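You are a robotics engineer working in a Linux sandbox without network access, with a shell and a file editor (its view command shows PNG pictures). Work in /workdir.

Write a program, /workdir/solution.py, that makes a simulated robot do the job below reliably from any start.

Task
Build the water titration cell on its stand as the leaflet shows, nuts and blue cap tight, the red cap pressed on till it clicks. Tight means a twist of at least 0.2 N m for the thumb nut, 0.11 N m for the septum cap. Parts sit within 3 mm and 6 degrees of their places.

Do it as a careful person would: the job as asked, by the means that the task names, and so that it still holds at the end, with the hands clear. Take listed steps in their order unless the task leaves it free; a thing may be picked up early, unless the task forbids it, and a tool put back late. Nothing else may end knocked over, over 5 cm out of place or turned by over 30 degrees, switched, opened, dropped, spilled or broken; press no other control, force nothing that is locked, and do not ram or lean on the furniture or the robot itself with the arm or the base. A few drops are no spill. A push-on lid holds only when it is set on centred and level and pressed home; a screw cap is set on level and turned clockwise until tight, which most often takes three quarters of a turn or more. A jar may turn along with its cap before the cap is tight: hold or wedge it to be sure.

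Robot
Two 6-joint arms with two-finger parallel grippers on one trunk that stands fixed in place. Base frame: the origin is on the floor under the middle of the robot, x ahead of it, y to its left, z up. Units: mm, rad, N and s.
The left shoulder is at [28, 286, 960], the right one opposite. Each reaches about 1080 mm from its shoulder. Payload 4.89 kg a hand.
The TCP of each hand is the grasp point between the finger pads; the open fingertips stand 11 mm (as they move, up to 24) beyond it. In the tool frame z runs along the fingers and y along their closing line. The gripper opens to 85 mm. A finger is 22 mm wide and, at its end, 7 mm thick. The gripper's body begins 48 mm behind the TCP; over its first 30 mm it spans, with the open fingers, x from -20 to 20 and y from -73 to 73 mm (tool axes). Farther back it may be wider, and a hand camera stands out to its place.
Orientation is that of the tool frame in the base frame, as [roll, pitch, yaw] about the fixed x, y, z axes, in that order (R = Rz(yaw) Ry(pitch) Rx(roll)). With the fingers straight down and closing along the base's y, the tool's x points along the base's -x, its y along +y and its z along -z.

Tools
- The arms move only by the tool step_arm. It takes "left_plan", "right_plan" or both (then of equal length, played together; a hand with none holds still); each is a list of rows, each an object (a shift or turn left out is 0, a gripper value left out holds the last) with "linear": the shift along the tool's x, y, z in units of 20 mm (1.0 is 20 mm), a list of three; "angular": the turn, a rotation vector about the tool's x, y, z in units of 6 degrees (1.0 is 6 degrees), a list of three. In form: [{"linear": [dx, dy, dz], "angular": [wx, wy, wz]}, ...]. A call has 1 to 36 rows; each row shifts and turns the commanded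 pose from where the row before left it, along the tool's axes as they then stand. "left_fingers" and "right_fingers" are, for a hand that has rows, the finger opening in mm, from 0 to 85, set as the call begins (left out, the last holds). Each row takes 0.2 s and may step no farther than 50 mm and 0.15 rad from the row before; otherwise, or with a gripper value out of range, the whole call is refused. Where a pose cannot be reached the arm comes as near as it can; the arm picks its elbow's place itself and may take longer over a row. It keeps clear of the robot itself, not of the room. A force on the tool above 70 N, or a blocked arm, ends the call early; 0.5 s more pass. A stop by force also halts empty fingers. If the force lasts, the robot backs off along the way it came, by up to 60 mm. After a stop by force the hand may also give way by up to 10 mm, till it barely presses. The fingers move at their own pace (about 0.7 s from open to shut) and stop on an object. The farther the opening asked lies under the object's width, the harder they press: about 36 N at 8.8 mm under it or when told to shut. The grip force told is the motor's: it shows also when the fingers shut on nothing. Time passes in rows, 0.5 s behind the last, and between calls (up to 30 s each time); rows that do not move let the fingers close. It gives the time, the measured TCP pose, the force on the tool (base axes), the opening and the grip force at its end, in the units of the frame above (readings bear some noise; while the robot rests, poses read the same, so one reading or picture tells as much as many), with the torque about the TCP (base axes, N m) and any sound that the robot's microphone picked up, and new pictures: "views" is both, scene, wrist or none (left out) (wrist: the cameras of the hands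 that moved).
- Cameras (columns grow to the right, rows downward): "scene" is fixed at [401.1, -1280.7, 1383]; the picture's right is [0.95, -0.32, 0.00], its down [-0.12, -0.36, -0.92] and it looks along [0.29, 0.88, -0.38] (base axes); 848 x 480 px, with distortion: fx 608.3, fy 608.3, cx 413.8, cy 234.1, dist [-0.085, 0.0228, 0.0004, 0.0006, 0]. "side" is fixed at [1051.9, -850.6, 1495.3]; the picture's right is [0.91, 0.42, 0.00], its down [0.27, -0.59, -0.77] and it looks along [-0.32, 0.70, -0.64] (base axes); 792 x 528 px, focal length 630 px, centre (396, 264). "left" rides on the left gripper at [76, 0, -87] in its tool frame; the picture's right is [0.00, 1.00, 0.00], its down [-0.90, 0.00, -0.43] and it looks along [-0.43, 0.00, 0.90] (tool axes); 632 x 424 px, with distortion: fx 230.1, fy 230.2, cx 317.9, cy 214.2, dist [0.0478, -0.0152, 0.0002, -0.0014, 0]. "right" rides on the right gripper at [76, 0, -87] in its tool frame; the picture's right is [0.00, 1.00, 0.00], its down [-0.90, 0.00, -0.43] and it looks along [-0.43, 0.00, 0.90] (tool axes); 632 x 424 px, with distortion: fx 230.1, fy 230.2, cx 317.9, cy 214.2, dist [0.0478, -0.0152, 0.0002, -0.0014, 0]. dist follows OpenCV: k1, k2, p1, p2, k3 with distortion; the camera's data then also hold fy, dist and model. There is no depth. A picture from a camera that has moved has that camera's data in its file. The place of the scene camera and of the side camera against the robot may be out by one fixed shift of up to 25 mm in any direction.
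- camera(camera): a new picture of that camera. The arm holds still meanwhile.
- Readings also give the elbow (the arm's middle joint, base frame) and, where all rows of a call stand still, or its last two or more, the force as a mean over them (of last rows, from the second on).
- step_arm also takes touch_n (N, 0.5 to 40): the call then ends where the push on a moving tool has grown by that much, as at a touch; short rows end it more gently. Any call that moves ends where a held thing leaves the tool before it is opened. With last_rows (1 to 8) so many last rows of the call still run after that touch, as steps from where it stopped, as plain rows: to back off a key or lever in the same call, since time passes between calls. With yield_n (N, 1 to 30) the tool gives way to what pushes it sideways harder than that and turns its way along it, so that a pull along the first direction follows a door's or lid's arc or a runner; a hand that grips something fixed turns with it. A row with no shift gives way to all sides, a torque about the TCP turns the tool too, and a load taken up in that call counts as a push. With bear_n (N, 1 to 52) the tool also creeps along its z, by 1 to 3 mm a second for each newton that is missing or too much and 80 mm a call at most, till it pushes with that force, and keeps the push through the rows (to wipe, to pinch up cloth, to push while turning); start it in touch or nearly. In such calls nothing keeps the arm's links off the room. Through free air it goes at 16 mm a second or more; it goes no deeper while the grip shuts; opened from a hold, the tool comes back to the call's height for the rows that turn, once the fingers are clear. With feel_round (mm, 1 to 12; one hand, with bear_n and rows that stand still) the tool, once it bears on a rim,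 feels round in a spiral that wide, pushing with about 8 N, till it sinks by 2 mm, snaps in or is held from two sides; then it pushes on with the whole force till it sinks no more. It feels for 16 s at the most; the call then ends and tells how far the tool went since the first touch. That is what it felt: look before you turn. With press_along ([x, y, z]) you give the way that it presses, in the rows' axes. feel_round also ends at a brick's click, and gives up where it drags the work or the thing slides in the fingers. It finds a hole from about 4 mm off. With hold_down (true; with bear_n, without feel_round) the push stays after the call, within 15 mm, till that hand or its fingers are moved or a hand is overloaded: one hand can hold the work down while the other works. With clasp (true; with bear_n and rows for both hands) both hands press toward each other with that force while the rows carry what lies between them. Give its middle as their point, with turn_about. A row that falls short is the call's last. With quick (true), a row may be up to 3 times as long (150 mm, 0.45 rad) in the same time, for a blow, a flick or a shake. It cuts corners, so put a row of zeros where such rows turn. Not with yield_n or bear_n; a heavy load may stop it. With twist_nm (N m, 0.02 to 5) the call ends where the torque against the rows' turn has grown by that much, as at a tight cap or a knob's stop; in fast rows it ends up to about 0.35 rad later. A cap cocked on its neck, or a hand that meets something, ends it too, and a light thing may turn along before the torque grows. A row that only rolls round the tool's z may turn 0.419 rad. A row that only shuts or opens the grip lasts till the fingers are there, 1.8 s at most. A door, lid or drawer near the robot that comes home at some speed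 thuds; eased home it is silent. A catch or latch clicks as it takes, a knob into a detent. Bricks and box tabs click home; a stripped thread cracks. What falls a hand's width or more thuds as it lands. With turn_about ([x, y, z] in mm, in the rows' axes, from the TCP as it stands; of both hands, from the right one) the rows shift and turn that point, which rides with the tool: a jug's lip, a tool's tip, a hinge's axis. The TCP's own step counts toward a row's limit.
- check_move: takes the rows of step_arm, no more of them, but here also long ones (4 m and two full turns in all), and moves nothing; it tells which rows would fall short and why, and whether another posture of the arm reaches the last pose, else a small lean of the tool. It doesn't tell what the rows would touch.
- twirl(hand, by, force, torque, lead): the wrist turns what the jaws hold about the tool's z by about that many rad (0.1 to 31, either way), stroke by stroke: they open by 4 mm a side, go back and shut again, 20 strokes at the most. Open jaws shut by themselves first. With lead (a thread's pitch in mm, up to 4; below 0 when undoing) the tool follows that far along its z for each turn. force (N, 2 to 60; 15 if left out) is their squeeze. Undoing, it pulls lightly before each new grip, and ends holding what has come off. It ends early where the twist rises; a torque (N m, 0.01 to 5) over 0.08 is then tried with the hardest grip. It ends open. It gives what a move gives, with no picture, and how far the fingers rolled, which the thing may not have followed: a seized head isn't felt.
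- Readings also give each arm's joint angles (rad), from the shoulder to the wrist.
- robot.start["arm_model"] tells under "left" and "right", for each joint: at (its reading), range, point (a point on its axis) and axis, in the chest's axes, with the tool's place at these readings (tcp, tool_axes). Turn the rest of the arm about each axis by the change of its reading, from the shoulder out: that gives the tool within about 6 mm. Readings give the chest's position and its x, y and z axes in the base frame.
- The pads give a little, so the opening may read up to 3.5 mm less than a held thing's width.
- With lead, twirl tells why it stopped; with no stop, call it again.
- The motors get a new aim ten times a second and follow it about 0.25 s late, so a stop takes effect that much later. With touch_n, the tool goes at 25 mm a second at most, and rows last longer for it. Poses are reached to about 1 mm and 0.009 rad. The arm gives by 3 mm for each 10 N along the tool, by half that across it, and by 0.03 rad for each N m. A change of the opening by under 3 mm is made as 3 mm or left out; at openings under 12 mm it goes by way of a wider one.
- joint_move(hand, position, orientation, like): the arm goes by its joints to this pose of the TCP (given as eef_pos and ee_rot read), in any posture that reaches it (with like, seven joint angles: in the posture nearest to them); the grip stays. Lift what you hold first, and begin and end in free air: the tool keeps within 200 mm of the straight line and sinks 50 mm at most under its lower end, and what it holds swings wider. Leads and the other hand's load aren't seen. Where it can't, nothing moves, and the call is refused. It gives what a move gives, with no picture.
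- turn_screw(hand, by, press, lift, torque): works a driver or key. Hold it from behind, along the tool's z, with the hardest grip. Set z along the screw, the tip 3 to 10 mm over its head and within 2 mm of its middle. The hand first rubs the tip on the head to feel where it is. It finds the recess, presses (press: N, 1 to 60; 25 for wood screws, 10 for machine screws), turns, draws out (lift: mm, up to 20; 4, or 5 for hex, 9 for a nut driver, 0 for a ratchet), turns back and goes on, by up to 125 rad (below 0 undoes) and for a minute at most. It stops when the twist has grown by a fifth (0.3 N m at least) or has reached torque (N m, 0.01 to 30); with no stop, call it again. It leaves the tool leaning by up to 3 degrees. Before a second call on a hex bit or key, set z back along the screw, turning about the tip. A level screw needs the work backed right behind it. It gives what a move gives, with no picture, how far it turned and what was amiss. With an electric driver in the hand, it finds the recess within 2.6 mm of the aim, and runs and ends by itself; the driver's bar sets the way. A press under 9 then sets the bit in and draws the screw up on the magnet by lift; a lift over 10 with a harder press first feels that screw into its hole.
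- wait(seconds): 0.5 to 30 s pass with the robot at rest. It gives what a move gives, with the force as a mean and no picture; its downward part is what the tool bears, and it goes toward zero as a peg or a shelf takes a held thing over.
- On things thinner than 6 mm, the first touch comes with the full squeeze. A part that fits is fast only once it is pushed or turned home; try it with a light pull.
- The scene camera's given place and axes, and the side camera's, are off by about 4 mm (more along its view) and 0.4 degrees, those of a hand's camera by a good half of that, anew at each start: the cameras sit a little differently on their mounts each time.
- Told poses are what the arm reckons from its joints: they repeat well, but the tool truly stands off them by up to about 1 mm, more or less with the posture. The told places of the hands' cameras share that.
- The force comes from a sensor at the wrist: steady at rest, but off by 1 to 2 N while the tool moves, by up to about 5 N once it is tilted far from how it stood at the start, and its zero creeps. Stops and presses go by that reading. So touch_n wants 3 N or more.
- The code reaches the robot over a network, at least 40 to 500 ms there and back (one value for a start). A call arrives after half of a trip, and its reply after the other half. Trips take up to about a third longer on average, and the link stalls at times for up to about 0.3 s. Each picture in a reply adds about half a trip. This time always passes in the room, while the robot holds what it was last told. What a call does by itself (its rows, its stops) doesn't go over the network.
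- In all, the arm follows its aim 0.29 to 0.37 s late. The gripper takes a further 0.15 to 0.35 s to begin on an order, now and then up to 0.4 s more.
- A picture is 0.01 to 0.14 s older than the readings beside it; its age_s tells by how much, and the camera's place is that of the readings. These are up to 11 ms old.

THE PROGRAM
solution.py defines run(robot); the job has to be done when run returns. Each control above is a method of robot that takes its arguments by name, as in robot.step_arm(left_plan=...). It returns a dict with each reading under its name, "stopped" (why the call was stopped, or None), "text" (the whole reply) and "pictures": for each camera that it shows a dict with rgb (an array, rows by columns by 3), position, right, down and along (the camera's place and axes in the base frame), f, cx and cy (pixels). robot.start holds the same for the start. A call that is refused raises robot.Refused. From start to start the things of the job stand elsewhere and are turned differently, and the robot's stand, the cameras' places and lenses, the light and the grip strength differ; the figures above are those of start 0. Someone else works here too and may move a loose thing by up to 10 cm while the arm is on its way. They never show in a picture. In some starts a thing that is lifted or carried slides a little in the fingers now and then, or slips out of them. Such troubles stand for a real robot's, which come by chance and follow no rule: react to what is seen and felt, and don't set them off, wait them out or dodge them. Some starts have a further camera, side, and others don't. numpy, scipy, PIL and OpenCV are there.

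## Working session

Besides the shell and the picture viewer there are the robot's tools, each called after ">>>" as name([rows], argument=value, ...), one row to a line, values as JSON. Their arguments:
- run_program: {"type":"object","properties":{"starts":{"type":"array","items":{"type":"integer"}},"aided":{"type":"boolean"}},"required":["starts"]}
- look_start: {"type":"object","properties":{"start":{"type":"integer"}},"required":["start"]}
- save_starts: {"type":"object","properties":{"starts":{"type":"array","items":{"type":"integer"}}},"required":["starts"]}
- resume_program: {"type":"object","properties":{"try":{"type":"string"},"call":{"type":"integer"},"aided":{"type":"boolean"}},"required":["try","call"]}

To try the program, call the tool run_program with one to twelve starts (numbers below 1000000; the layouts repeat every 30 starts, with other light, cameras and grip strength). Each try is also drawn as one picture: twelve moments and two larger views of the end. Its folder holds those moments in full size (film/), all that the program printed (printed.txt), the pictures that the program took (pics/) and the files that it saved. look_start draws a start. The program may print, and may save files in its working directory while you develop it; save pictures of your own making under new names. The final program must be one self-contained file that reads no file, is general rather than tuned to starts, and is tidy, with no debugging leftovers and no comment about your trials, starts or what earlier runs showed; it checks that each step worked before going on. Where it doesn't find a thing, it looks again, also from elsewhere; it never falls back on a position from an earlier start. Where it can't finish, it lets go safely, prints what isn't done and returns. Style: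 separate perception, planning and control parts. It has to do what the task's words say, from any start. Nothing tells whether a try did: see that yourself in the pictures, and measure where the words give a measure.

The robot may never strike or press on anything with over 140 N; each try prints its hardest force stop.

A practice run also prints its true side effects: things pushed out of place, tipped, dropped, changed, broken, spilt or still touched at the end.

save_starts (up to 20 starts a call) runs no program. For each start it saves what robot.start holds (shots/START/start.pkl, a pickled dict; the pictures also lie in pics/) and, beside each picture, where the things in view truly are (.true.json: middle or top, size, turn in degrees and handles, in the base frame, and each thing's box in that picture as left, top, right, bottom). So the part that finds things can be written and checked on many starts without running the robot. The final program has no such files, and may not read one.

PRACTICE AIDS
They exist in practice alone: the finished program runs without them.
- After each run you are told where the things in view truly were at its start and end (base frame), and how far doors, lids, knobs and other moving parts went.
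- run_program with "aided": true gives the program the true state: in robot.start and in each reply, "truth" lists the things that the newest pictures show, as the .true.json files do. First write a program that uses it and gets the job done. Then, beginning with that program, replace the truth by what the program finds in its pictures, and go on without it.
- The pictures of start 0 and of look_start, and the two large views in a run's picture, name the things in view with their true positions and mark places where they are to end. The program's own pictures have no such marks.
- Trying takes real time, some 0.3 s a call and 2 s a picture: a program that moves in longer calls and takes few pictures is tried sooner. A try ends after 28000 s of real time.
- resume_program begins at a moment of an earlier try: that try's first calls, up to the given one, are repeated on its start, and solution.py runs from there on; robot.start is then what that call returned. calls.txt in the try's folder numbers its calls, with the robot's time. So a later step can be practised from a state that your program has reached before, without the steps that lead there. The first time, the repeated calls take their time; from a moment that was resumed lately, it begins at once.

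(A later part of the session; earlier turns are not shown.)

>>> run_program(starts=[0,3,6,7,8,9,12,13,17,18,22,27])

```text
start 0: the program ran to its end; ended at 653 s after 307 calls; force stops 0; side effects: none; picture: runs/020_start0/film.png
truly, at the start (base frame, mm): titration cell middle [769.0, 54.0, 780.0], turned 117.0 degrees; cell stirrer middle [814.0, -247.0, 745.0], turned -116.0 degrees; seal ring middle [1048.0, 291.0, 744.0], turned 91.0 degrees; cell cover middle [736.0, 237.0, 752.0], turned 3.0 degrees; septum middle [865.0, -424.0, 771.0], turned -105.0 degrees; electrode bush middle [687.0, -181.0, 752.0], turned -177.0 degrees; bored stopper middle [793.0, -457.0, 751.0], turned 2.0 degrees; indicator electrode middle [917.0, -414.0, 794.0], turned -105.0 degrees; drain tube middle [904.0, -459.0, 788.0], turned -105.0 degrees; generator electrode middle [702.0, -257.0, 783.0], turned 89.0 degrees; drying tube middle [997.0, -81.0, 775.0], turned -42.0 degrees; thumb nut middle [876.0, -236.0, 747.0], turned 155.0 degrees; thumb nut middle [773.0, -177.0, 747.0], turned 141.0 degrees; septum cap middle [989.0, -218.0, 750.0], turned -38.0 degrees; drying tube cap middle [712.0, -110.0, 746.0], turned 175.0 degrees; electrode holder middle [899.0, -386.0, 755.0], turned -105.0 degrees
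truly, at the end (base frame, mm): titration cell middle [870.0, -80.0, 806.0], turned 104.0 degrees; cell stirrer middle [871.0, -78.0, 775.0], turned -64.0 degrees; seal ring middle [873.0, -81.0, 849.0], turned 72.0 degrees; cell cover middle [736.0, 237.0, 752.0], turned 3.0 degrees; septum middle [865.0, -424.0, 771.0], turned -105.0 degrees; electrode bush middle [687.0, -181.0, 752.0], turned -177.0 degrees; bored stopper middle [793.0, -457.0, 751.0], turned 2.0 degrees; indicator electrode middle [917.0, -414.0, 794.0], turned -105.0 degrees; drain tube middle [904.0, -459.0, 788.0], turned -105.0 degrees; generator electrode middle [702.0, -257.0, 783.0], turned 89.0 degrees; drying tube middle [719.0, -559.0, 775.0], turned -87.0 degrees; thumb nut middle [876.0, -236.0, 747.0], turned 155.0 degrees; thumb nut middle [773.0, -177.0, 747.0], turned 141.0 degrees; septum cap middle [989.0, -218.0, 750.0], turned -38.0 degrees; drying tube cap middle [712.0, -110.0, 746.0], turned 175.0 degrees; solvent bottle middle [1220.0, 420.0, 850.0], turned -78.0 degrees
gave up: the stirrer cannot be found

start 3: the program ran to its end; ended at 1753 s after 765 calls; force stops 0; side effects: none; picture: runs/020_start3/film.png
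truly, at the start (base frame, mm): titration cell middle [953.0, 161.0, 780.0], turned 144.0 degrees; cell stirrer middle [782.0, 190.0, 745.0], turned -163.0 degrees; seal ring middle [852.0, 386.0, 744.0], turned 130.0 degrees; cell cover middle [659.0, 304.0, 752.0], turned 61.0 degrees; septum middle [800.0, -221.0, 771.0], turned -101.0 degrees; electrode bush middle [730.0, -287.0, 752.0], turned -145.0 degrees; bored stopper middle [798.0, -306.0, 751.0], turned -14.0 degrees; indicator electrode middle [852.0, -207.0, 794.0], turned -101.0 degrees; drain tube middle [842.0, -253.0, 788.0], turned -101.0 degrees; generator electrode middle [713.0, 11.0, 783.0], turned 63.0 degrees; drying tube middle [731.0, -55.0, 775.0], turned -17.0 degrees; thumb nut middle [918.0, -336.0, 747.0], turned -92.0 degrees; thumb nut middle [628.0, -297.0, 747.0], turned -131.0 degrees; septum cap middle [694.0, -143.0, 750.0], turned -70.0 degrees; drying tube cap middle [971.0, -64.0, 746.0], turned 130.0 degrees
truly, at the end (base frame, mm): titration cell middle [821.0, 70.0, 806.0], turned -172.0 degrees; cell stirrer middle [837.0, 71.0, 775.0], turned 95.0 degrees; seal ring middle [821.0, 70.0, 846.0], turned 114.0 degrees; cell cover middle [819.0, 70.0, 862.0], turned -90.0 degrees; septum middle [799.0, 91.0, 875.0], turned -71.0 degrees; electrode bush middle [840.0, 50.0, 872.0], turned -114.0 degrees; bored stopper middle [799.0, 50.0, 873.0], turned 31.0 degrees; indicator electrode middle [840.0, 50.0, 867.0], turned -71.0 degrees; drain tube middle [799.0, 50.0, 858.0], turned -41.0 degrees; generator electrode middle [840.0, 91.0, 857.0], turned 34.0 degrees; drying tube middle [840.0, 91.0, 917.0], turned -2.0 degrees; thumb nut middle [850.0, -2.0, 868.0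], turned -40.0 degrees; thumb nut middle [850.0, 142.0, 868.0], turned -70.0 degrees; septum cap middle [799.0, 91.0, 876.0], turned -19.0 degrees; drying tube cap middle [840.0, 91.0, 951.0], turned 144.0 degrees
finished

start 6: the program ran to its end; ended at 270 s after 124 calls; force stops 0; side effects: none; picture: runs/020_start6/film.png
truly, at the start (base frame, mm): titration cell middle [905.0, 217.0, 780.0], turned -88.0 degrees; cell stirrer middle [884.0, 121.0, 745.0], turned 85.0 degrees; seal ring middle [974.0, 444.0, 744.0], turned 173.0 degrees; cell cover middle [654.0, 335.0, 752.0], turned 130.0 degrees; septum middle [707.0, -249.0, 771.0], turned -103.0 degrees; electrode bush middle [844.0, -47.0, 752.0], turned -150.0 degrees; bored stopper middle [582.0, -225.0, 751.0], turned -131.0 degrees; indicator electrode middle [759.0, -237.0, 794.0], turned -103.0 degrees; drain tube middle [747.0, -282.0, 788.0], turned -103.0 degrees; generator electrode middle [578.0, -74.0, 783.0], turned 51.0 degrees; drying tube middle [919.0, -173.0, 775.0], turned 134.0 degrees; thumb nut middle [583.0, -5.0, 747.0], turned 166.0 degrees; thumb nut middle [654.0, 119.0, 747.0], turned -133.0 degrees; septum cap middle [564.0, 188.0, 750.0], turned -25.0 degrees; drying tube cap middle [574.0, -166.0, 746.0], turned -56.0 degrees; electrode holder middle [741.0, -209.0, 755.0], turned -103.0 degrees
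truly, at the end (base frame, mm): titration cell middle [905.0, 217.0, 780.0], turned -88.0 degrees; cell stirrer middle [884.0, 121.0, 745.0], turned 85.0 degrees; seal ring middle [974.0, 444.0, 744.0], turned 173.0 degrees; cell cover middle [654.0, 335.0, 752.0], turned 130.0 degrees; septum middle [707.0, -249.0, 771.0], turned -103.0 degrees; electrode bush middle [844.0, -47.0, 752.0], turned -150.0 degrees; bored stopper middle [578.0, -231.0, 751.0], turned -134.0 degrees; indicator electrode middle [759.0, -237.0, 794.0], turned -103.0 degrees; drain tube middle [747.0, -282.0, 788.0], turned -103.0 degrees; generator electrode middle [578.0, -74.0, 783.0], turned 51.0 degrees; drying tube middle [919.0, -173.0, 775.0], turned 134.0 degrees; thumb nut middle [583.0, -5.0, 747.0], turned 166.0 degrees; thumb nut middle [654.0, 119.0, 747.0], turned -133.0 degrees; septum cap middle [564.0, 188.0, 750.0], turned -25.0 degrees; drying tube cap middle [574.0, -166.0, 746.0], turned -56.0 degrees; electrode holder middle [741.0, -209.0, 755.0], turned -103.0 degrees
gave up: the left arm has no way to get there

start 7: the program ran to its end; ended at 2050 s after 887 calls; force stops 0; side effects: none; picture: runs/020_start7/film.png
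truly, at the start (base frame, mm): titration cell middle [864.0, 142.0, 780.0], turned 16.0 degrees; cell stirrer middle [645.0, -53.0, 745.0], turned 55.0 degrees; seal ring middle [778.0, 323.0, 744.0], turned -45.0 degrees; cell cover middle [648.0, 90.0, 752.0], turned 92.0 degrees; septum middle [830.0, -354.0, 771.0], turned -112.0 degrees; electrode bush middle [805.0, 53.0, 751.0], turned 171.0 degrees; bored stopper middle [736.0, -421.0, 751.0], turned 17.0 degrees; indicator electrode middle [884.0, -351.0, 794.0], turned -112.0 degrees; drain tube middle [865.0, -393.0, 788.0], turned -112.0 degrees; generator electrode middle [935.0, -15.0, 783.0], turned -101.0 degrees; drying tube middle [848.0, -459.0, 775.0], turned -59.0 degrees; thumb nut middle [794.0, -529.0, 747.0], turned 169.0 degrees; thumb nut middle [634.0, -171.0, 747.0], turned -105.0 degrees; septum cap middle [943.0, -78.0, 750.0], turned -153.0 degrees; drying tube cap middle [794.0, -478.0, 746.0], turned -152.0 degrees; electrode holder middle [870.0, -320.0, 755.0], turned -112.0 degrees
truly, at the end (base frame, mm): titration cell middle [820.0, -80.0, 806.0], turned -30.0 degrees; cell stirrer middle [825.0, -79.0, 775.0], turned 89.0 degrees; seal ring middle [820.0, -80.0, 846.0], turned -44.0 degrees; cell cover middle [821.0, -80.0, 862.0], turned -90.0 degrees; septum middle [800.0, -59.0, 875.0], turned -81.0 degrees; electrode bush middle [697.0, -293.0, 751.0], turned -129.0 degrees; bored stopper middle [800.0, -100.0, 873.0], turned 107.0 degrees; indicator electrode middle [883.0, -351.0, 794.0], turned -112.0 degrees; drain tube middle [865.0, -394.0, 788.0], turned -112.0 degrees; generator electrode middle [935.0, -15.0, 783.0], turned -101.0 degrees; drying tube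 middle [848.0, -459.0, 775.0], turned -59.0 degrees; thumb nut middle [850.0, -8.0, 868.0], turned -141.0 degrees; thumb nut middle [850.0, -152.0, 868.0], turned -60.0 degrees; septum cap middle [800.0, -59.0, 876.0], turned 45.0 degrees; drying tube cap middle [794.0, -478.0, 746.0], turned -152.0 degrees; electrode holder middle [870.0, -320.0, 755.0], turned -112.0 degrees
gave up: the right arm has no way to get there

start 8: the program ran to its end; ended at 1885 s after 826 calls; force stops 0; side effects: none; picture: runs/020_start8/film.png
truly, at the start (base frame, mm): titration cell middle [912.0, 288.0, 780.0], turned 113.0 degrees; cell stirrer middle [624.0, 29.0, 745.0], turned -134.0 degrees; seal ring middle [970.0, 479.0, 744.0], turned 110.0 degrees; cell cover middle [742.0, 320.0, 752.0], turned 70.0 degrees; septum middle [816.0, -241.0, 771.0], turned -90.0 degrees; electrode bush middle [938.0, 29.0, 752.0], turned -175.0 degrees; bored stopper middle [880.0, -74.0, 751.0], turned -24.0 degrees; indicator electrode middle [864.0, -218.0, 794.0], turned -90.0 degrees; drain tube middle [863.0, -264.0, 788.0], turned -90.0 degrees; generator electrode middle [635.0, -355.0, 783.0], turned 33.0 degrees; drying tube middle [858.0, -323.0, 775.0], turned 55.0 degrees; thumb nut middle [951.0, 89.0, 747.0], turned -172.0 degrees; thumb nut middle [673.0, 37.0, 747.0], turned -136.0 degrees; septum cap middle [661.0, -140.0, 750.0], turned -164.0 degrees; drying tube cap middle [645.0, -15.0, 746.0], turned -175.0 degrees
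truly, at the end (base frame, mm): titration cell middle [820.0, 70.0, 806.0], turned 98.0 degrees; cell stirrer middle [815.0, 70.0, 775.0], turned 85.0 degrees; seal ring middle [820.0, 71.0, 846.0], turned 95.0 degrees; cell cover middle [820.0, 69.0, 862.0], turned -90.0 degrees; septum middle [799.0, 90.0, 875.0], turned -60.0 degrees; electrode bush middle [841.0, 49.0, 872.0], turned -178.0 degrees; bored stopper middle [799.0, 49.0, 874.0], turned -27.0 degrees; indicator electrode middle [841.0, 49.0, 867.0], turned -61.0 degrees; drain tube middle [799.0, 49.0, 859.0], turned -31.0 degrees; generator electrode middle [840.0, 90.0, 857.0], turned 100.0 degrees; drying tube middle [841.0, 90.0, 917.0], turned 86.0 degrees; thumb nut middle [850.0, -2.0, 868.0], turned -91.0 degrees; thumb nut middle [850.0, 142.0, 868.0], turned -93.0 degrees; septum cap middle [799.0, 90.0, 876.0], turned -101.0 degrees; drying tube cap middle [841.0, 90.0, 951.0], turned -160.0 degrees
finished

start 9: the program ran to its end; ended at 271 s after 126 calls; force stops 0; side effects: none; picture: runs/020_start9/film.png
truly, at the start (base frame, mm): titration cell middle [839.0, 168.0, 780.0], turned 51.0 degrees; cell stirrer middle [564.0, -107.0, 745.0], turned 110.0 degrees; seal ring middle [883.0, 403.0, 744.0], turned -168.0 degrees; cell cover middle [656.0, 356.0, 752.0], turned 112.0 degrees; septum middle [742.0, -336.0, 771.0], turned -90.0 degrees; electrode bush middle [753.0, 121.0, 752.0], turned 176.0 degrees; bored stopper middle [562.0, -291.0, 751.0], turned -135.0 degrees; indicator electrode middle [789.0, -313.0, 794.0], turned -90.0 degrees; drain tube middle [788.0, -359.0, 788.0], turned -90.0 degrees; generator electrode middle [644.0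, -32.0, 783.0], turned -139.0 degrees; drying tube middle [629.0, -85.0, 775.0], turned -129.0 degrees; thumb nut middle [909.0, -79.0, 747.0], turned -27.0 degrees; thumb nut middle [656.0, -262.0, 747.0], turned -41.0 degrees; septum cap middle [564.0, -174.0, 750.0], turned -120.0 degrees; drying tube cap middle [657.0, -438.0, 746.0], turned -84.0 degrees; electrode holder middle [765.0, -290.0, 755.0], turned -90.0 degrees
truly, at the end (base frame, mm): titration cell middle [839.0, 168.0, 780.0], turned 51.0 degrees; cell stirrer middle [564.0, -107.0, 745.0], turned 110.0 degrees; seal ring middle [883.0, 403.0, 744.0], turned -168.0 degrees; cell cover middle [656.0, 356.0, 752.0], turned 112.0 degrees; septum middle [742.0, -336.0, 771.0], turned -90.0 degrees; electrode bush middle [756.0, 121.0, 752.0], turned 179.0 degrees; bored stopper middle [562.0, -291.0, 751.0], turned -135.0 degrees; indicator electrode middle [789.0, -313.0, 794.0], turned -90.0 degrees; drain tube middle [788.0, -359.0, 788.0], turned -90.0 degrees; generator electrode middle [644.0, -32.0, 783.0], turned -139.0 degrees; drying tube middle [629.0, -85.0, 775.0], turned -129.0 degrees; thumb nut middle [909.0, -79.0, 747.0], turned -27.0 degrees; thumb nut middle [656.0, -262.0, 747.0], turned -41.0 degrees; septum cap middle [564.0, -174.0, 750.0], turned -120.0 degrees; drying tube cap middle [657.0, -438.0, 746.0], turned -84.0 degrees; leaflet middle [1060.0, 54.0, 873.0], turned -87.0 degrees
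gave up: the right arm has no way to get there

start 12: the program ran to its end; ended at 1700 s after 753 calls; force stops 0; side effects: none; picture: runs/020_start12/film.png
truly, at the start (base frame, mm): titration cell middle [681.0, 70.0, 780.0], turned -149.0 degrees; cell stirrer middle [823.0, 198.0, 745.0], turned -125.0 degrees; seal ring middle [788.0, 340.0, 744.0], turned 58.0 degrees; cell cover middle [568.0, 290.0, 752.0], turned -144.0 degrees; septum middle [792.0, -349.0, 771.0], turned -80.0 degrees; electrode bush middle [806.0, -101.0, 752.0], turned 129.0 degrees; bored stopper middle [552.0, -119.0, 751.0], turned 96.0 degrees; indicator electrode middle [835.0, -318.0, 794.0], turned -80.0 degrees; drain tube middle [842.0, -364.0, 788.0], turned -80.0 degrees; generator electrode middle [704.0, -400.0, 783.0], turned -119.0 degrees; drying tube middle [592.0, -301.0, 775.0], turned 1.0 degrees; thumb nut middle [552.0, -46.0, 747.0], turned -28.0 degrees; thumb nut middle [510.0, 72.0, 747.0], turned -102.0 degrees; septum cap middle [518.0, -216.0, 750.0], turned 119.0 degrees; drying tube cap middle [579.0, -387.0, 746.0], turned -144.0 degrees; electrode holder middle [808.0, -300.0, 755.0], turned -80.0 degrees
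truly, at the end (base frame, mm): titration cell middle [720.0, -80.0, 806.0], turned -163.0 degrees; cell stirrer middle [719.0, -90.0, 775.0], turned -160.0 degrees; seal ring middle [720.0, -80.0, 846.0], turned 32.0 degrees; cell cover middle [720.0, -80.0, 862.0], turned -90.0 degrees; septum middle [699.0, -59.0, 875.0], turned -64.0 degrees; electrode bush middle [740.0, -101.0, 872.0], turned -33.0 degrees; bored stopper middle [699.0, -100.0, 873.0], turned 155.0 degrees; indicator electrode middle [740.0, -101.0, 867.0], turned -65.0 degrees; drain tube middle [699.0, -100.0, 858.0], turned -20.0 degrees; generator electrode middle [740.0, -60.0, 857.0], turned -60.0 degrees; drying tube middle [740.0, -60.0, 917.0], turned 16.0 degrees; thumb nut middle [750.0, -8.0, 868.0], turned 27.0 degrees; thumb nut middle [750.0, -152.0, 868.0], turned -85.0 degrees; septum cap middle [699.0, -59.0, 876.0], turned 164.0 degrees; drying tube cap middle [740.0, -60.0, 951.0], turned -115.0 degrees
finished

start 13: the program ran to its end; ended at 1889 s after 975 calls; force stops 0; side effects: none; picture: runs/020_start13/film.png
truly, at the start (base frame, mm): titration cell middle [874.0, 294.0, 780.0], turned 152.0 degrees; cell stirrer middle [690.0, 44.0, 745.0], turned -59.0 degrees; seal ring middle [855.0, 499.0, 744.0], turned -90.0 degrees; cell cover middle [688.0, 264.0, 752.0], turned -67.0 degrees; septum middle [725.0, -247.0, 771.0], turned -96.0 degrees; electrode bush middle [625.0, 126.0, 752.0], turned 7.0 degrees; bored stopper middle [932.0, -301.0, 751.0], turned -13.0 degrees; indicator electrode middle [775.0, -230.0, 794.0], turned -96.0 degrees; drain tube middle [769.0, -276.0, 788.0], turned -96.0 degrees; generator electrode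 middle [940.0, -95.0, 783.0], turned -45.0 degrees; drying tube middle [867.0, -80.0, 751.0], turned 179.0 degrees; thumb nut middle [680.0, 121.0, 747.0], turned -30.0 degrees; thumb nut middle [1042.0, -194.0, 747.0], turned 65.0 degrees; septum cap middle [623.0, -100.0, 750.0], turned -71.0 degrees; drying tube cap middle [852.0, -237.0, 746.0], turned -25.0 degrees; electrode holder middle [753.0, -204.0, 755.0], turned -96.0 degrees
truly, at the end (base frame, mm): titration cell middle [820.0, 70.0, 806.0], turned 136.0 degrees; cell stirrer middle [816.0, 69.0, 775.0], turned -74.0 degrees; seal ring middle [821.0, 70.0, 846.0], turned -121.0 degrees; cell cover middle [820.0, 70.0, 862.0], turned -90.0 degrees; septum middle [799.0, 90.0, 875.0], turned -66.0 degrees; electrode bush middle [840.0, 49.0, 872.0], turned 5.0 degrees; bored stopper middle [800.0, 50.0, 873.0], turned 60.0 degrees; indicator electrode middle [840.0, 49.0, 867.0], turned -66.0 degrees; drain tube middle [800.0, 50.0, 858.0], turned -37.0 degrees; generator electrode middle [841.0, 90.0, 857.0], turned 0.0 degrees; drying tube middle [867.0, -79.0, 751.0], turned 177.0 degrees; thumb nut middle [850.0, -2.0, 868.0], turned -20.0 degrees; thumb nut middle [850.0, 142.0, 868.0], turned 136.0 degrees; septum cap middle [799.0, 90.0, 876.0], turned -11.0 degrees; drying tube cap middle [852.0, -237.0, 746.0], turned -25.0 degrees; electrode holder middle [753.0, -204.0, 755.0], turned -96.0 degrees
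gave up: the right arm has no way to get there

start 17: the program ran to its end; ended at 1986 s after 961 calls; force stops 0; side effects: none; picture: runs/020_start17/film.png
truly, at the start (base frame, mm): titration cell middle [965.0, 39.0, 780.0], turned -97.0 degrees; cell stirrer middle [907.0, -175.0, 745.0], turned -87.0 degrees; seal ring middle [909.0, 330.0, 744.0], turned 132.0 degrees; cell cover middle [728.0, 334.0, 752.0], turned -84.0 degrees; septum middle [935.0, -351.0, 771.0], turned -88.0 degrees; electrode bush middle [664.0, -9.0, 752.0], turned 25.0 degrees; bored stopper middle [724.0, -242.0, 751.0], turned 112.0 degrees; indicator electrode middle [983.0, -327.0, 794.0], turned -88.0 degrees; drain tube middle [983.0, -373.0, 788.0], turned -88.0 degrees; generator electrode middle [635.0, -396.0, 783.0], turned -59.0 degrees; drying tube middle [921.0, -61.0, 775.0], turned -43.0 degrees; thumb nut middle [710.0, -126.0, 747.0], turned -131.0 degrees; thumb nut middle [759.0, -420.0, 747.0], turned -44.0 degrees; septum cap middle [617.0, -128.0, 750.0], turned 180.0 degrees; drying tube cap middle [640.0, -337.0, 746.0], turned 10.0 degrees
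truly, at the end (base frame, mm): titration cell middle [820.0, -31.0, 806.0], turned -68.0 degrees; cell stirrer middle [832.0, -27.0, 775.0], turned -97.0 degrees; seal ring middle [819.0, -31.0, 846.0], turned 101.0 degrees; cell cover middle [820.0, -30.0, 862.0], turned -90.0 degrees; septum middle [799.0, -10.0, 875.0], turned -73.0 degrees; electrode bush middle [841.0, -50.0, 872.0], turned 8.0 degrees; bored stopper middle [799.0, -51.0, 873.0], turned -180.0 degrees; indicator electrode middle [841.0, -50.0, 867.0], turned -73.0 degrees; drain tube middle [799.0, -51.0, 858.0], turned -27.0 degrees; generator electrode middle [840.0, -10.0, 857.0], turned -77.0 degrees; drying tube middle [841.0, -10.0, 917.0], turned 92.0 degrees; thumb nut middle [850.0, 42.0, 868.0], turned -98.0 degrees; thumb nut middle [850.0, -102.0, 868.0], turned 31.0 degrees; septum cap middle [799.0, -10.0, 876.0], turned -150.0 degrees; drying tube cap middle [841.0, -10.0, 951.0], turned 26.0 degrees
finished

start 18: the program ran to its end; ended at 1916 s after 918 calls; force stops 0; side effects: none; picture: runs/020_start18/film.png
truly, at the start (base frame, mm): titration cell middle [654.0, 54.0, 780.0], turned 1.0 degrees; cell stirrer middle [653.0, -130.0, 745.0], turned -125.0 degrees; seal ring middle [908.0, 317.0, 744.0], turned -7.0 degrees; cell cover middle [676.0, 239.0, 752.0], turned -93.0 degrees; septum middle [824.0, -305.0, 771.0], turned -91.0 degrees; electrode bush middle [929.0, -402.0, 752.0], turned -121.0 degrees; bored stopper middle [752.0, -436.0, 751.0], turned -94.0 degrees; indicator electrode middle [872.0, -283.0, 794.0], turned -91.0 degrees; drain tube middle [870.0, -329.0, 788.0], turned -91.0 degrees; generator electrode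 middle [704.0, -61.0, 783.0], turned -3.0 degrees; drying tube middle [756.0, -161.0, 751.0], turned -176.0 degrees; thumb nut middle [755.0, -338.0, 747.0], turned 179.0 degrees; thumb nut middle [605.0, -176.0, 747.0], turned 127.0 degrees; septum cap middle [629.0, -237.0, 750.0], turned 2.0 degrees; drying tube cap middle [969.0, -325.0, 746.0], turned -166.0 degrees; electrode holder middle [849.0, -259.0, 755.0], turned -91.0 degrees
truly, at the end (base frame, mm): titration cell middle [821.0, -30.0, 806.0], turned -16.0 degrees; cell stirrer middle [832.0, -27.0, 775.0], turned 84.0 degrees; seal ring middle [820.0, -30.0, 846.0], turned -39.0 degrees; cell cover middle [820.0, -30.0, 862.0], turned -90.0 degrees; septum middle [800.0, -10.0, 875.0], turned -77.0 degrees; electrode bush middle [841.0, -50.0, 872.0], turned -90.0 degrees; bored stopper middle [800.0, -50.0, 873.0], turned -2.0 degrees; indicator electrode middle [841.0, -50.0, 867.0], turned -93.0 degrees; drain tube middle [800.0, -50.0, 858.0], turned -31.0 degrees; generator electrode middle [841.0, -10.0, 857.0], turned -45.0 degrees; drying tube middle [723.0, -177.0, 751.0], turned 30.0 degrees; thumb nut middle [850.0, 42.0, 868.0], turned -118.0 degrees; thumb nut middle [850.0, -102.0, 868.0], turned 162.0 degrees; septum cap middle [800.0, -9.0, 876.0], turned 62.0 degrees; drying tube cap middle [969.0, -325.0, 746.0], turned -166.0 degrees; electrode holder middle [849.0, -259.0, 755.0], turned -91.0 degrees
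gave up: the right arm has no way to get there

start 22: the program ran to its end; ended at 712 s after 329 calls; force stops 0; side effects: none; picture: runs/020_start22/film.png
truly, at the start (base frame, mm): titration cell middle [867.0, 201.0, 780.0], turned -137.0 degrees; cell stirrer middle [904.0, 96.0, 745.0], turned 72.0 degrees; seal ring middle [971.0, 365.0, 744.0], turned 77.0 degrees; cell cover middle [660.0, 361.0, 752.0], turned -41.0 degrees; septum middle [766.0, -291.0, 771.0], turned -90.0 degrees; electrode bush middle [773.0, -129.0, 752.0], turned -117.0 degrees; bored stopper middle [712.0, -160.0, 751.0], turned -36.0 degrees; indicator electrode middle [814.0, -268.0, 794.0], turned -90.0 degrees; drain tube middle [813.0, -314.0, 788.0], turned -90.0 degrees; generator electrode middle [640.0, 44.0, 783.0], turned -146.0 degrees; drying tube middle [854.0, -401.0, 775.0], turned 42.0 degrees; thumb nut middle [789.0, -103.0, 747.0], turned -39.0 degrees; thumb nut middle [973.0, -278.0, 747.0], turned 164.0 degrees; septum cap middle [641.0, -25.0, 750.0], turned -87.0 degrees; drying tube cap middle [920.0, -56.0, 746.0], turned 164.0 degrees; electrode holder middle [790.0, -245.0, 755.0], turned -90.0 degrees
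truly, at the end (base frame, mm): titration cell middle [770.0, 20.0, 806.0], turned -153.0 degrees; cell stirrer middle [765.0, 18.0, 775.0], turned -93.0 degrees; seal ring middle [771.0, 21.0, 846.0], turned 63.0 degrees; cell cover middle [660.0, 361.0, 752.0], turned -41.0 degrees; septum middle [766.0, -291.0, 771.0], turned -90.0 degrees; electrode bush middle [773.0, -129.0, 752.0], turned -117.0 degrees; bored stopper middle [712.0, -160.0, 751.0], turned -36.0 degrees; indicator electrode middle [814.0, -268.0, 794.0], turned -90.0 degrees; drain tube middle [813.0, -314.0, 788.0], turned -90.0 degrees; generator electrode middle [640.0, 44.0, 783.0], turned -146.0 degrees; drying tube middle [854.0, -401.0, 775.0], turned 42.0 degrees; thumb nut middle [789.0, -103.0, 747.0], turned -39.0 degrees; thumb nut middle [973.0, -278.0, 747.0], turned 164.0 degrees; septum cap middle [641.0, -25.0, 750.0], turned -87.0 degrees; drying tube cap middle [920.0, -56.0, 746.0], turned 164.0 degrees; solvent bottle middle [1120.0, 520.0, 850.0], turned -78.0 degrees
gave up: the stirrer cannot be found

start 27: the program ran to its end; ended at 2109 s after 1034 calls; force stops 0; side effects: none; picture: runs/020_start27/film.png
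truly, at the start (base frame, mm): titration cell middle [932.0, 95.0, 780.0], turned -40.0 degrees; cell stirrer middle [664.0, 70.0, 745.0], turned 175.0 degrees; seal ring middle [888.0, 393.0, 744.0], turned 19.0 degrees; cell cover middle [698.0, 290.0, 752.0], turned 116.0 degrees; septum middle [817.0, -355.0, 771.0], turned -87.0 degrees; electrode bush middle [838.0, -170.0, 750.0], turned -8.0 degrees; bored stopper middle [760.0, -388.0, 751.0], turned -9.0 degrees; indicator electrode middle [864.0, -329.0, 794.0], turned -87.0 degrees; drain tube middle [865.0, -376.0, 788.0], turned -87.0 degrees; generator electrode middle [974.0, -317.0, 783.0], turned 30.0 degrees; drying tube middle [723.0, -34.0, 751.0], turned 38.0 degrees; thumb nut middle [676.0, -59.0, 747.0], turned 168.0 degrees; thumb nut middle [721.0, -222.0, 747.0], turned 154.0 degrees; septum cap middle [664.0, -258.0, 750.0], turned 50.0 degrees; drying tube cap middle [684.0, -105.0, 746.0], turned -8.0 degrees; electrode holder middle [839.0, -308.0, 755.0], turned -87.0 degrees
truly, at the end (base frame, mm): titration cell middle [820.0, -30.0, 806.0], turned -40.0 degrees; cell stirrer middle [818.0, -29.0, 775.0], turned 93.0 degrees; seal ring middle [819.0, -30.0, 846.0], turned -10.0 degrees; cell cover middle [820.0, -30.0, 862.0], turned -90.0 degrees; septum middle [800.0, -10.0, 875.0], turned -72.0 degrees; electrode bush middle [841.0, -50.0, 872.0], turned 60.0 degrees; bored stopper middle [800.0, -50.0, 873.0], turned 82.0 degrees; indicator electrode middle [841.0, -50.0, 867.0], turned -72.0 degrees; drain tube middle [800.0, -50.0, 858.0], turned -27.0 degrees; generator electrode middle [840.0, -10.0, 857.0], turned 1.0 degrees; drying tube middle [718.0, -25.0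, 751.0], turned 41.0 degrees; thumb nut middle [850.0, 42.0, 868.0], turned -140.0 degrees; thumb nut middle [850.0, -102.0, 868.0], turned -165.0 degrees; septum cap middle [800.0, -10.0, 876.0], turned 13.0 degrees; drying tube cap middle [684.0, -105.0, 746.0], turned -8.0 degrees; electrode holder middle [839.0, -308.0, 755.0], turned -87.0 degrees
gave up: the left arm has no way to get there
```

```bash
cd /workdir/runs && for s in 0 3 6 7 8 9 12 13 17 18 22 27; do echo "== $s"; grep -E "STAGE|TROUBLE" 020_start$s/log.txt | cut -c1-130 | uniq -c | head -7; done
```

```text
== 0
      1 STAGE drying tube right 3.1 [ 720.35 -559.74  740.  ] 1.0 1.0 [22, 22] 22
      1 TROUBLE the stirrer is not in its place
      1 TROUBLE there is no way to grip the stirrer
      5 TROUBLE the stirrer cannot be found
      1 TROUBLE final the stirrer cannot be found
== 3
      1 STAGE stirrer left 8.0 [772.74 554.3  750.5 ] 0.0 0.0 [15, 15] 25.0099336088712
== 6
      1 STAGE stopper left 6.8 [778.27 467.66 755.5 ] -1.0 0.0 [45, 45] 19
      1 TROUBLE the left arm has no way to get there
      1 STAGE stopper left 6.1 [778.27 467.66 755.5 ] -1.0 0.0 [45, 45] 19
      1 TROUBLE the left arm has no way to get there
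      1 STAGE stopper left 6.1 [778.27 467.66 755.5 ] -1.0 0.0 [45, 45] 19
      1 TROUBLE the left arm has no way to get there
      1 STAGE stopper left 6.1 [778.27 467.66 755.5 ] -1.0 0.0 [45, 45] 19
== 7
      1 STAGE bush right 2.8 [ 709.21 -299.39  755.95] 0.1 0.1 [0, 0] 22
      1 TROUBLE the nut is not in the jaws
      1 STAGE bush right 5.0 [ 700.04 -291.7   740.  ] 0.1 1.0 [46, 38] 22
      1 TROUBLE the right arm has no way to get there
      1 STAGE bush right 5.0 [ 700.04 -291.7   740.  ] 0.1 1.0 [45, 38] 22
      1 TROUBLE the right arm has no way to get there
      1 STAGE bush right 5.0 [ 700.04 -291.7   740.  ] 0.1 1.0 [45, 38] 22
== 8
      1 STAGE bush left 3.8 [759.75 550.12 740.  ] 1.0 1.0 [15, 15] 22
== 9
      1 STAGE bush right 5.9 [601.88 147.75 757.  ] -1.0 0.0 [45, 45] 22
      1 TROUBLE the right arm has no way to get there
      1 STAGE bush right 6.0 [601.88 147.75 757.  ] -1.0 0.0 [45, 45] 22
      1 TROUBLE the right arm has no way to get there
      1 STAGE bush right 6.0 [601.88 147.75 757.  ] -1.0 0.0 [45, 45] 22
      1 TROUBLE the right arm has no way to get there
      1 STAGE bush right 6.0 [601.88 147.75 757.  ] -1.0 0.0 [45, 45] 22
== 12
      1 TROUBLE the left arm did not get through: stopped in row 12 (left hand): the held thing left the tool; the commanded pose is now t
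== 13
      1 STAGE drying tube right 5.2 [ 850.93 -409.69  740.  ] 0.0 1.0 [37, 52] 22
      1 TROUBLE the right arm has no way to get there
      1 TROUBLE the nut is not where it was
      1 STAGE drying tube right 5.3 [761.07 310.33 740.  ] 0.0 1.0 [37, 52] 22
      1 TROUBLE the right arm has no way to get there
      1 STAGE drying tube right 5.3 [761.07 310.33 740.  ] 0.0 1.0 [37, 52] 22
      1 TROUBLE the right arm has no way to get there
== 17
== 18
      1 STAGE drying tube right 6.2 [701.01 450.05 740.  ] 0.0 1.0 [37, 52] 22
      1 TROUBLE the right arm has no way to get there
      1 STAGE drying tube right 5.9 [ 760.18 -480.    740.  ] 0.0 1.0 [37, 52] 22
      1 TROUBLE the right arm has no way to get there
      1 STAGE drying tube right 4.9 [ 760.18 -480.    740.  ] 0.0 1.0 [37, 52] 22
      1 TROUBLE the right arm has no way to get there
      1 STAGE drying tube right 5.0 [ 760.18 -480.    740.  ] 0.0 1.0 [38, 52] 22
== 22
      1 TROUBLE the cell is not where it was
      1 TROUBLE the stirrer is not in its place
      1 TROUBLE there is no way to grip the stirrer
      1 TROUBLE the stirrer cannot be found
      3 TROUBLE the stirrer is not where it was
      1 TROUBLE the stirrer cannot be found
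      1 TROUBLE final the stirrer cannot be found
== 27
      1 STAGE bush right 6.8 [ 729.14 -509.95  740.  ] 0.2 1.0 [35, 45] 22
      1 STAGE drying tube left 5.8 [729.39 450.05 740.  ] -0.0 1.0 [45, 45] 22
      1 TROUBLE the left arm has no way to get there
      1 STAGE drying tube left 5.1 [729.33 210.05 740.  ] 0.0 1.0 [44, 45] 22
      1 TROUBLE the left arm has no way to get there
      1 STAGE drying tube left 5.0 [729.33 210.05 740.  ] 0.0 1.0 [45, 45] 22
      1 TROUBLE the left arm has no way to get there
```

```bash
cd /workdir/runs && for k in cell "seal ring" stirrer cover; do echo "$k:"; for s in 0 3 7 8 12 13 17 18 22 27; do grep -h "SIGHT $k" 020_start$s/log.txt | sed "s/   SIGHT $k//" | tr '\n' ' ' | sed "s/^/ ($s)/"; done; echo; done; for k in nut septum "blue cap" stopper bush drain indicator generator "drying tube" "red cap"; do echo -n "$k: "; for s in 3 7 8 12 13 17 18 27; do grep -h -A6 "TOP $k" 020_start$s/log.txt | grep TOP | sed -E "s/   TOP $k //; s/   TOP (pressed|harder) ([^ ]*) .*/>\2/" | tr -d '\n'; echo -n " | "; done; echo; done
```

```text
cell:
 (0) [0.36 0.59 0.  ] 0.68 0  (3) [0.87 0.36 0.  ] 0.59 0  (7) [ 1.24 -0.04  0.  ] 0.68 0  (8) [0.32 0.11 0.  ] 0.64 0  (12) [ 0.17 -0.02  0.  ] 0.65 0  (13) [0.18 0.02 0.  ] 0.7 0  (17) [ 0.79 -0.47  0.  ] 0.68 0  (18) [ 0.02 -0.07  0.  ] 0.68 0  (22) [0.88 0.09 0.  ] 0.74 0  (27) [0.48 0.67 0.  ] 0.6 0 
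seal ring:
 (0) [ 3.42 -0.05  0.  ] 0.92 0  (3) [ 0.27 -1.02  0.  ] 0.93 0  (7) [-0.27  0.5   0.  ] 0.92 0  (8) [-0.56  0.34  0.  ] 0.91 0  (12) [-1.28 -0.48  0.  ] 0.93 0  (13) [ 0.79 -0.89  0.  ] 0.92 0  (17) [-1.05 -0.47  0.  ] 0.92 0  (18) [-0.84 -1.07  0.  ] 0.92 0  (22) [0.31 0.43 0.  ] 0.89 0  (27) [-1.39 -1.56  0.  ] 0.92 0 
stirrer:
 (0) [2.36 1.09 0.  ] 0.11 32  (3) [17.35  2.32  0.  ] 0.31 2  (7) [4.49 0.47 0.  ] 0.26 1  (8) [-4.8   0.21  0.  ] 0.29 0  (12) [ 0.63 -9.75  0.  ] 0.17 107  (13) [-5.17 -0.65  0.  ] 0.29 16  (17) [13.62  5.63  0.  ] 0.22 1  (18) [11.1   3.18  0.  ] 0.31 2  (22) [-5.64  0.44  0.  ] 0.12 1  (27) [-1.44  1.24  0.  ] 0.3 2 
cover:
 (3) [-0.92  0.21  0.  ] 0.6 0  (7) [0.62 1.48 0.  ] 0.73 0  (8) [-0.5  -0.33  0.  ] 0.59 0  (12) [ 1.12 -1.68  0.  ] 0.65 0  (13) [-0.96  0.53  0.  ] 0.61 0  (17) [-0.36 -0.18  0.  ] 0.5 0  (18) [0.02 0.54 0.  ] 0.46 0  (27) [0.05 0.89 0.  ] 0.57 0 
nut: 0.3-0.1 | 0.40.5 | 0.21.1 | 0.7-0.0 | 1.6-0.3 | 0.6-0.1 | 0.6-0.3 | -0.1-0.1 | 
septum: 0.5>0.2 | 0.4>0.1 | 0.5>0.1 | -0.2>-0.5 | 0.0>-0.3 | -0.1>-0.4 | -0.3>-0.7 | -0.0>-0.4 | 
blue cap: 0.1 | 0.7 | -0.0 | -0.3 | 1.6 | -0.1 | -0.3 | -0.0 | 
stopper: 0.1>-0.2 | 6.9>0.2 | 5.4>-0.3 | -0.1>-0.4 | 4.0>-0.8 | 3.9>-0.4 | 4.9>-0.6 | 4.4>-0.3 | 
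bush: 6.2>-0.0 |  | 7.2>-0.0 | 7.5>0.1 | 8.0>1.4 | 8.0>-0.5 | 9.7>-0.4 | 9.3>-0.1 | 
drain: 0.8>-0.0 |  | 0.6>-0.1 | -0.3>-0.6 | 0.4>-0.4 | 0.4>-0.0 | -0.3>-0.6 | 0.2>-0.1 | 
indicator: 2.3>1.9 |  | 2.4>1.7 | 1.8>1.6 | 2.3>1.9 | 2.3>1.9 | 1.8>1.6 | 2.0>1.8 | 
generator: 2.2>2.1 |  | 2.5>0.7 | 2.2>2.1 | 2.9>2.4 | 2.6>2.4 | 2.9>2.5 | 2.8>2.4 | 
drying tube: -0.2>-0.3 |  | 1.2>1.0 | -0.3>-0.5 |  | 0.3>0.1 |  |  | 
red cap: 2.9 |  | 1.3>-0.5 | 1.1>-0.8 |  | 1.8>-0.3 |  |  | 
```

```bash
cd /workdir/runs && sed -n '/STAGE/,$p' 020_start6/log.txt | cut -c1-170 | head -22; echo; grep -B9 -A12 "not in the jaws" 020_start7/log.txt | cut -c1-190; echo; sed -n '/PLAN seal/,/SIGHT seal/p' 020_start0/log.txt | cut -c1-200
```

```text
STAGE stopper left 6.8 [778.27 467.66 755.5 ] -1.0 0.0 [45, 45] 19
   #21 61s r [ 400.7 -540.5 1099.8] off [ 0.7 -0.5 -0.2] F [ 0.2  0.4 -0.2] T [-0.12  0.1   0.04] w 85.1 0.1   
   #22 68s l [ 570.3 -220.   811.8] off [-2.3 -0.4  0.4] F [-0.4  1.3  0.1] T [-0.2  -0.07 -0.06] w 28.9 0.0 {'fingers': 29.0}  
   shot 10
   seen stopper [-0.43  0.54  0.43] 0.66
   #24 70s l [ 574.3 -218.4  811.6] off [ 0.1  0.9 -0.2] F [-0.4  1.5  0.4] T [-0.19 -0.05 -0.08] w 28.9 0.1 {'touch_n': 6}  
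   #25 72s l [ 572.8 -220.7  812.8] off [-0.4 -0.3 -0.3] F [-0.6  1.7  0.2] T [-0.23 -0.06 -0.1 ] w 28.9 0.1 {'touch_n': 6}  
   #26 74s l [ 572.8 -220.2  771.1] off [-0.4  0.2  0.4] F [-0.5  1.1  0.3] T [-0.13 -0.05 -0.05] w 28.9 0.1 {'touch_n': 4}  
   #27 76s l [ 574.1 -219.8  770.2] off [ 0.3 -0.2  0.2] F [-0.6  1.2  0.3] T [-0.14 -0.09 -0.04] w 28.9 0.1 {'touch_n': 6}  
   #28 77s l [ 572.6 -219.3  770.1] off [-0.4 -0.  -0. ] F [-0.5  1.3  0.2] T [-0.17 -0.08 -0.08] w 28.9 0.1 {'touch_n': 6}  
   #29 79s l [ 572.6 -219.3  766.6] off [-0.4 -0.   0.2] F [-0.4  1.   0.1] T [-0.14 -0.05 -0.04] w 28.9 0.0 {'touch_n': 3}  
   #30 81s l [ 572.6 -219.3  766.7] off [-0.4 -0.   0.3] F [-0.4  1.2  0.5] T [-0.17 -0.07 -0.06] w 18.5 32.7 {'fingers': 0.0}  
   #31 82s l [ 572.7 -219.3  781.3] off [-0.3 -0.  -0.1] F [-0.6  1.2 -0.2] T [-0.21 -0.13 -0.06] w 18.5 32.6   
TROUBLE the left arm has no way to get there
   #32 84s l [ 572.7 -219.3  781.3] off [0. 0. 0.] F [-0.6  1.2 -0.2] T [-0.19 -0.12 -0.04] w 18.5 33.3   
   #33 86s l [ 572.5 -219.4  812.2] off [-0.2 -0.3  0.5] F [-0.7  1.3 -0.2] T [-0.16 -0.11 -0.05] w 18.5 33.2   
   #34 91s l [ 573.2 -219.3  766.5] off [ 0.7  0.1 11.8] F [-0.6  1.3  1.1] T [-0.16 -0.05 -0.04] w 18.5 32.9 {'touch_n': 3} stopped in row 22 (left hand): touch 
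   #35 92s l [ 573.1 -219.3  766.5] off [-0.1  0.  11.8] F [-0.4  1.3  1.2] T [-0.15 -0.04 -0.04] w 18.5 32.8 {'touch_n': 3} stopped in row 3 (left hand): touch 
   #36 94s l [ 573.1 -219.3  766.6] off [0.  0.  0.1] F [-0.5  1.3  0.8] T [-0.15 -0.02 -0.04] w 24.4 0.1 {'fingers': 25.0}  
   #37 97s l [ 572.7 -219.2  811.2] off [-0.4  0.1 -0.3] F [-0.9  1.5 -0. ] T [-0.21 -0.12 -0.08] w 24.4 0.0   
STAGE stopper left 6.1 [778.27 467.66 755.5 ] -1.0 0.0 [45, 45] 19
   #38 100s l [ 577.5 -216.1  812.2] off [ 0.1 -0.7  0.8] F [-0.9  1.3  0.2] T [-0.15 -0.16  0.09] w 28.5 0.0 {'fingers': 29.0}  

PLAN nut right 2.2 tilt [0, 0] hold [ 0.    0.   26.46] 35.5
   #125 315s r [ 795.5 -529.6  811.7] off [0.8 0.7 0.2] F [ 0.  -0.   0.7] T [-0.03  0.02  0.02] w 35.7 0.0 {'fingers': 35.5}  
   shot 26
   seen nut [-0.1   0.34 -0.  ] 0.7
   #127 317s r [ 794.1 -530.   811.8] off [-0.4 -0.3  0.1] F [-0.2 -0.1  0.6] T [ 0.01 -0.03  0.  ] w 35.7 0.0 {'touch_n': 6}  
   #128 319s r [ 795.2 -529.9  811.7] off [-0.2 -0.1  0.1] F [-0.2  0.   0.4] T [-0.02 -0.04 -0.01] w 35.7 0.0 {'touch_n': 6}  
   #129 322s r [ 795.5 -529.8  770.2] off [ 0.1 -0.  -0.2] F [-0.1  0.5  1.2] T [-0.07 -0.03  0.  ] w 35.7 0.1 {'touch_n': 4}  
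   #130 324s r [ 795.6 -530.1  766.9] off [ 0.2 -0.3  0.3] F [-0.3  0.5  1.2] T [-0.07 -0.07  0.01] w 35.7 0.1 {'touch_n': 3}  
   #131 326s r [ 795.6 -530.1  767.1] off [ 0.2 -0.3  0.5] F [-0.3  0.4  0.9] T [-0.03 -0.04  0.  ] w 0.0 26.2 {'fingers': 0.0}  
TROUBLE the nut is not in the jaws
   #132 328s r [ 795.6 -530.1  767.1] off [ 0.2 -0.3  0.5] F [-0.3  0.3  1. ] T [-0.07 -0.1   0.  ] w 0.0 27.0   
   #133 330s r [ 795.6 -530.1  767.1] off [ 0.2 -0.3  0.5] F [-0.3  0.3  0.9] T [-0.08 -0.09  0.  ] w 3.9 0.2 {'fingers': 4.0}  
   #134 333s r [ 795.1 -530.4  811.8] off [-0.3 -0.6  0.2] F [-0.1  0.2  0.3] T [ 0.02 -0.04  0.01] w 3.9 0.1   
   #135 336s r [ 806.3 -564.2  953.2] off [-0.6 -0.1  0.2] F [-0.4  0.2  0.7] T [-0.08 -0.01  0.01] w 85.2 0.1 {'fingers': 85.0}  
   shot 27
   #137 339s r [ 901.6 -529.5  952.2] off [ 0.1  0.6 -0.8] F [0.1 0.2 0.8] T [ 0.04 -0.03  0.  ] w 85.2 0.0 {'fingers': 85.0}  
   shot 28
   #139 342s r [ 806.5 -496.   953. ] off [-0.4  0.1  0. ] F [-0.2  0.   0.2] T [-0.02  0.    0.  ] w 85.2 0.1 {'fingers': 85.0}  
   shot 29
   locate nut [(0.79, array([ 720., -500.,  740.]), 1.0)]
PLAN nut right 2.1 tilt [0, 0] hold [ 0.    0.   26.46] 35.5
   #141 346s r [ 720.2 -499.7  812. ] off [0.3 0.3 0.5] F [-0.4 -0.1  0.4] T [ 0.04 -0.02  0.  ] w 35.7 0.0 {'fingers': 35.5}  

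PLAN seal ring left 7.2 tilt [22, 22] hold [ -0.16 -51.3   30.17] 17.5
   #52 142s r [ 400.1 -539.2 1098.8] off [ 0.1  0.8 -1.2] F [-0.5 -0.4 -0.3] T [0.12 0.   0.01] w 49.9 0.0   
   #53 148s l [1036.2  242.1  815.1] off [-0.2 -0.1 -0.1] F [ 1.2 -0.2 -0.4] T [0.04 0.2  0.01] w 17.1 0.2 {'fingers': 17.5}  
   shot 14
   seen seal ring [-0.27  0.23  0.11] 0.94
   #55 151s l [1036.2  242.4  774.6] off [0.  0.3 0.3] F [ 1.3  0.1 -0.3] T [-0.01  0.19 -0.01] w 17.1 0.1 {'touch_n': 4}  
   #56 153s l [1036.4  242.4  770. ] off [0.2 0.3 0.1] F [ 0.9  0.1 -0.1] T [0.   0.16 0.02] w 17.1 0.0 {'touch_n': 3}  
   #57 155s l [1036.3  242.4  769.9] off [ 0.1  0.3 -0. ] F [ 1.  -0.2 -0.2] T [0.04 0.17 0.04] w 6.4 34.9 {'fingers': 0.0}  
   #58 157s l [1036.4  242.5  784.5] off [ 0.2  0.4 -0.4] F [ 0.9 -0.4 -0.6] T [ 0.04  0.12 -0.01] w 6.4 34.5   
   #59 161s l [ 844.  -124.4  903. ] off [-0.6 -0.4  0.1] F [ 0.7 -0.4 -0.6] T [0.09 0.14 0.04] w 6.4 34.8   
   shot 15
   in hand [array([0.6, 0.1, 0. ]), array([2.3, 0.2, 2. ])] [array([ 1.2, -2.5,  0. ]), array([ 0.2,  0.5, -0. ])] [0.6  0.79]
   mark [0.41 0.46] 0.16 0.43
   mark [1.78 0.45] 0.16 0.51
   #61 163s l [ 847.8 -123.5  903.4] off [ 0.1 -0.1  0.4] F [ 0.7 -0.4 -0.9] T [0.08 0.09 0.03] w 6.4 34.5 {'touch_n': 6}  
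   #62 165s l [ 847.7 -123.5  882.2] off [ 0.  -0.1 -0.4] F [ 0.9 -0.7 -0.5] T [0.09 0.16 0.01] w 6.4 35.0 {'touch_n': 4}  
   #63 167s l [ 847.  -123.1  883.4] off [-0.2  0.3 -0. ] F [ 0.7 -0.3 -0.5] T [0.04 0.13 0.  ] w 6.4 35.1 {'touch_n': 6}  
   #64 168s l [ 847.9 -123.6  883.2] off [0.4 0.1 0.2] F [ 0.3 -0.1 -0.5] T [0.01 0.08 0.02] w 6.4 34.9 {'touch_n': 6}  
   #65 170s l [ 847.7 -123.5  874.6] off [0.2 0.2 3.7] F [ 0.9 -0.4 -0.3] T [0.05 0.16 0.03] w 6.4 35.1 {'touch_n': 4} stopped in row 5 (left hand): touch 
   #66 172s l [ 847.6 -123.6  874.3] off [-0.1 -0.1  3.3] F [ 0.7 -0.3  1.2] T [0.05 0.12 0.03] w 6.4 34.2 {'touch_n': 4} stopped in row 3 (left hand): touch 
   LEFT seal ring -0.7 of 4
   AIM seal ring left yaw 150 vision [1.78 0.45] final [1.95 0.47] force [-0.04  0.14  1.76]
   #67 174s l [ 847.6 -123.6  874.4] off [0.  0.  0.1] F [ 0.8 -0.5  0.2] T [0.09 0.18 0.05] w 13.9 0.1 {'fingers': 13.5}  
   #68 176s l [ 847.2 -123.3  919.4] off [-0.4  0.3  0.1] F [ 0.6 -0.3 -0.7] T [0.03 0.06 0.  ] w 13.9 0.0   
   #69 178s l [ 847.2 -123.4  919.4] off [ 0.  -0.1  0. ] F [ 0.6 -0.4 -0.7] T [ 0.01  0.1  -0.01] w 49.9 0.1 {'fingers': 50.0}  
   shot 16
   SIGHT seal ring [ 3.42 -0.05  0.  ] 0.92 0
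```

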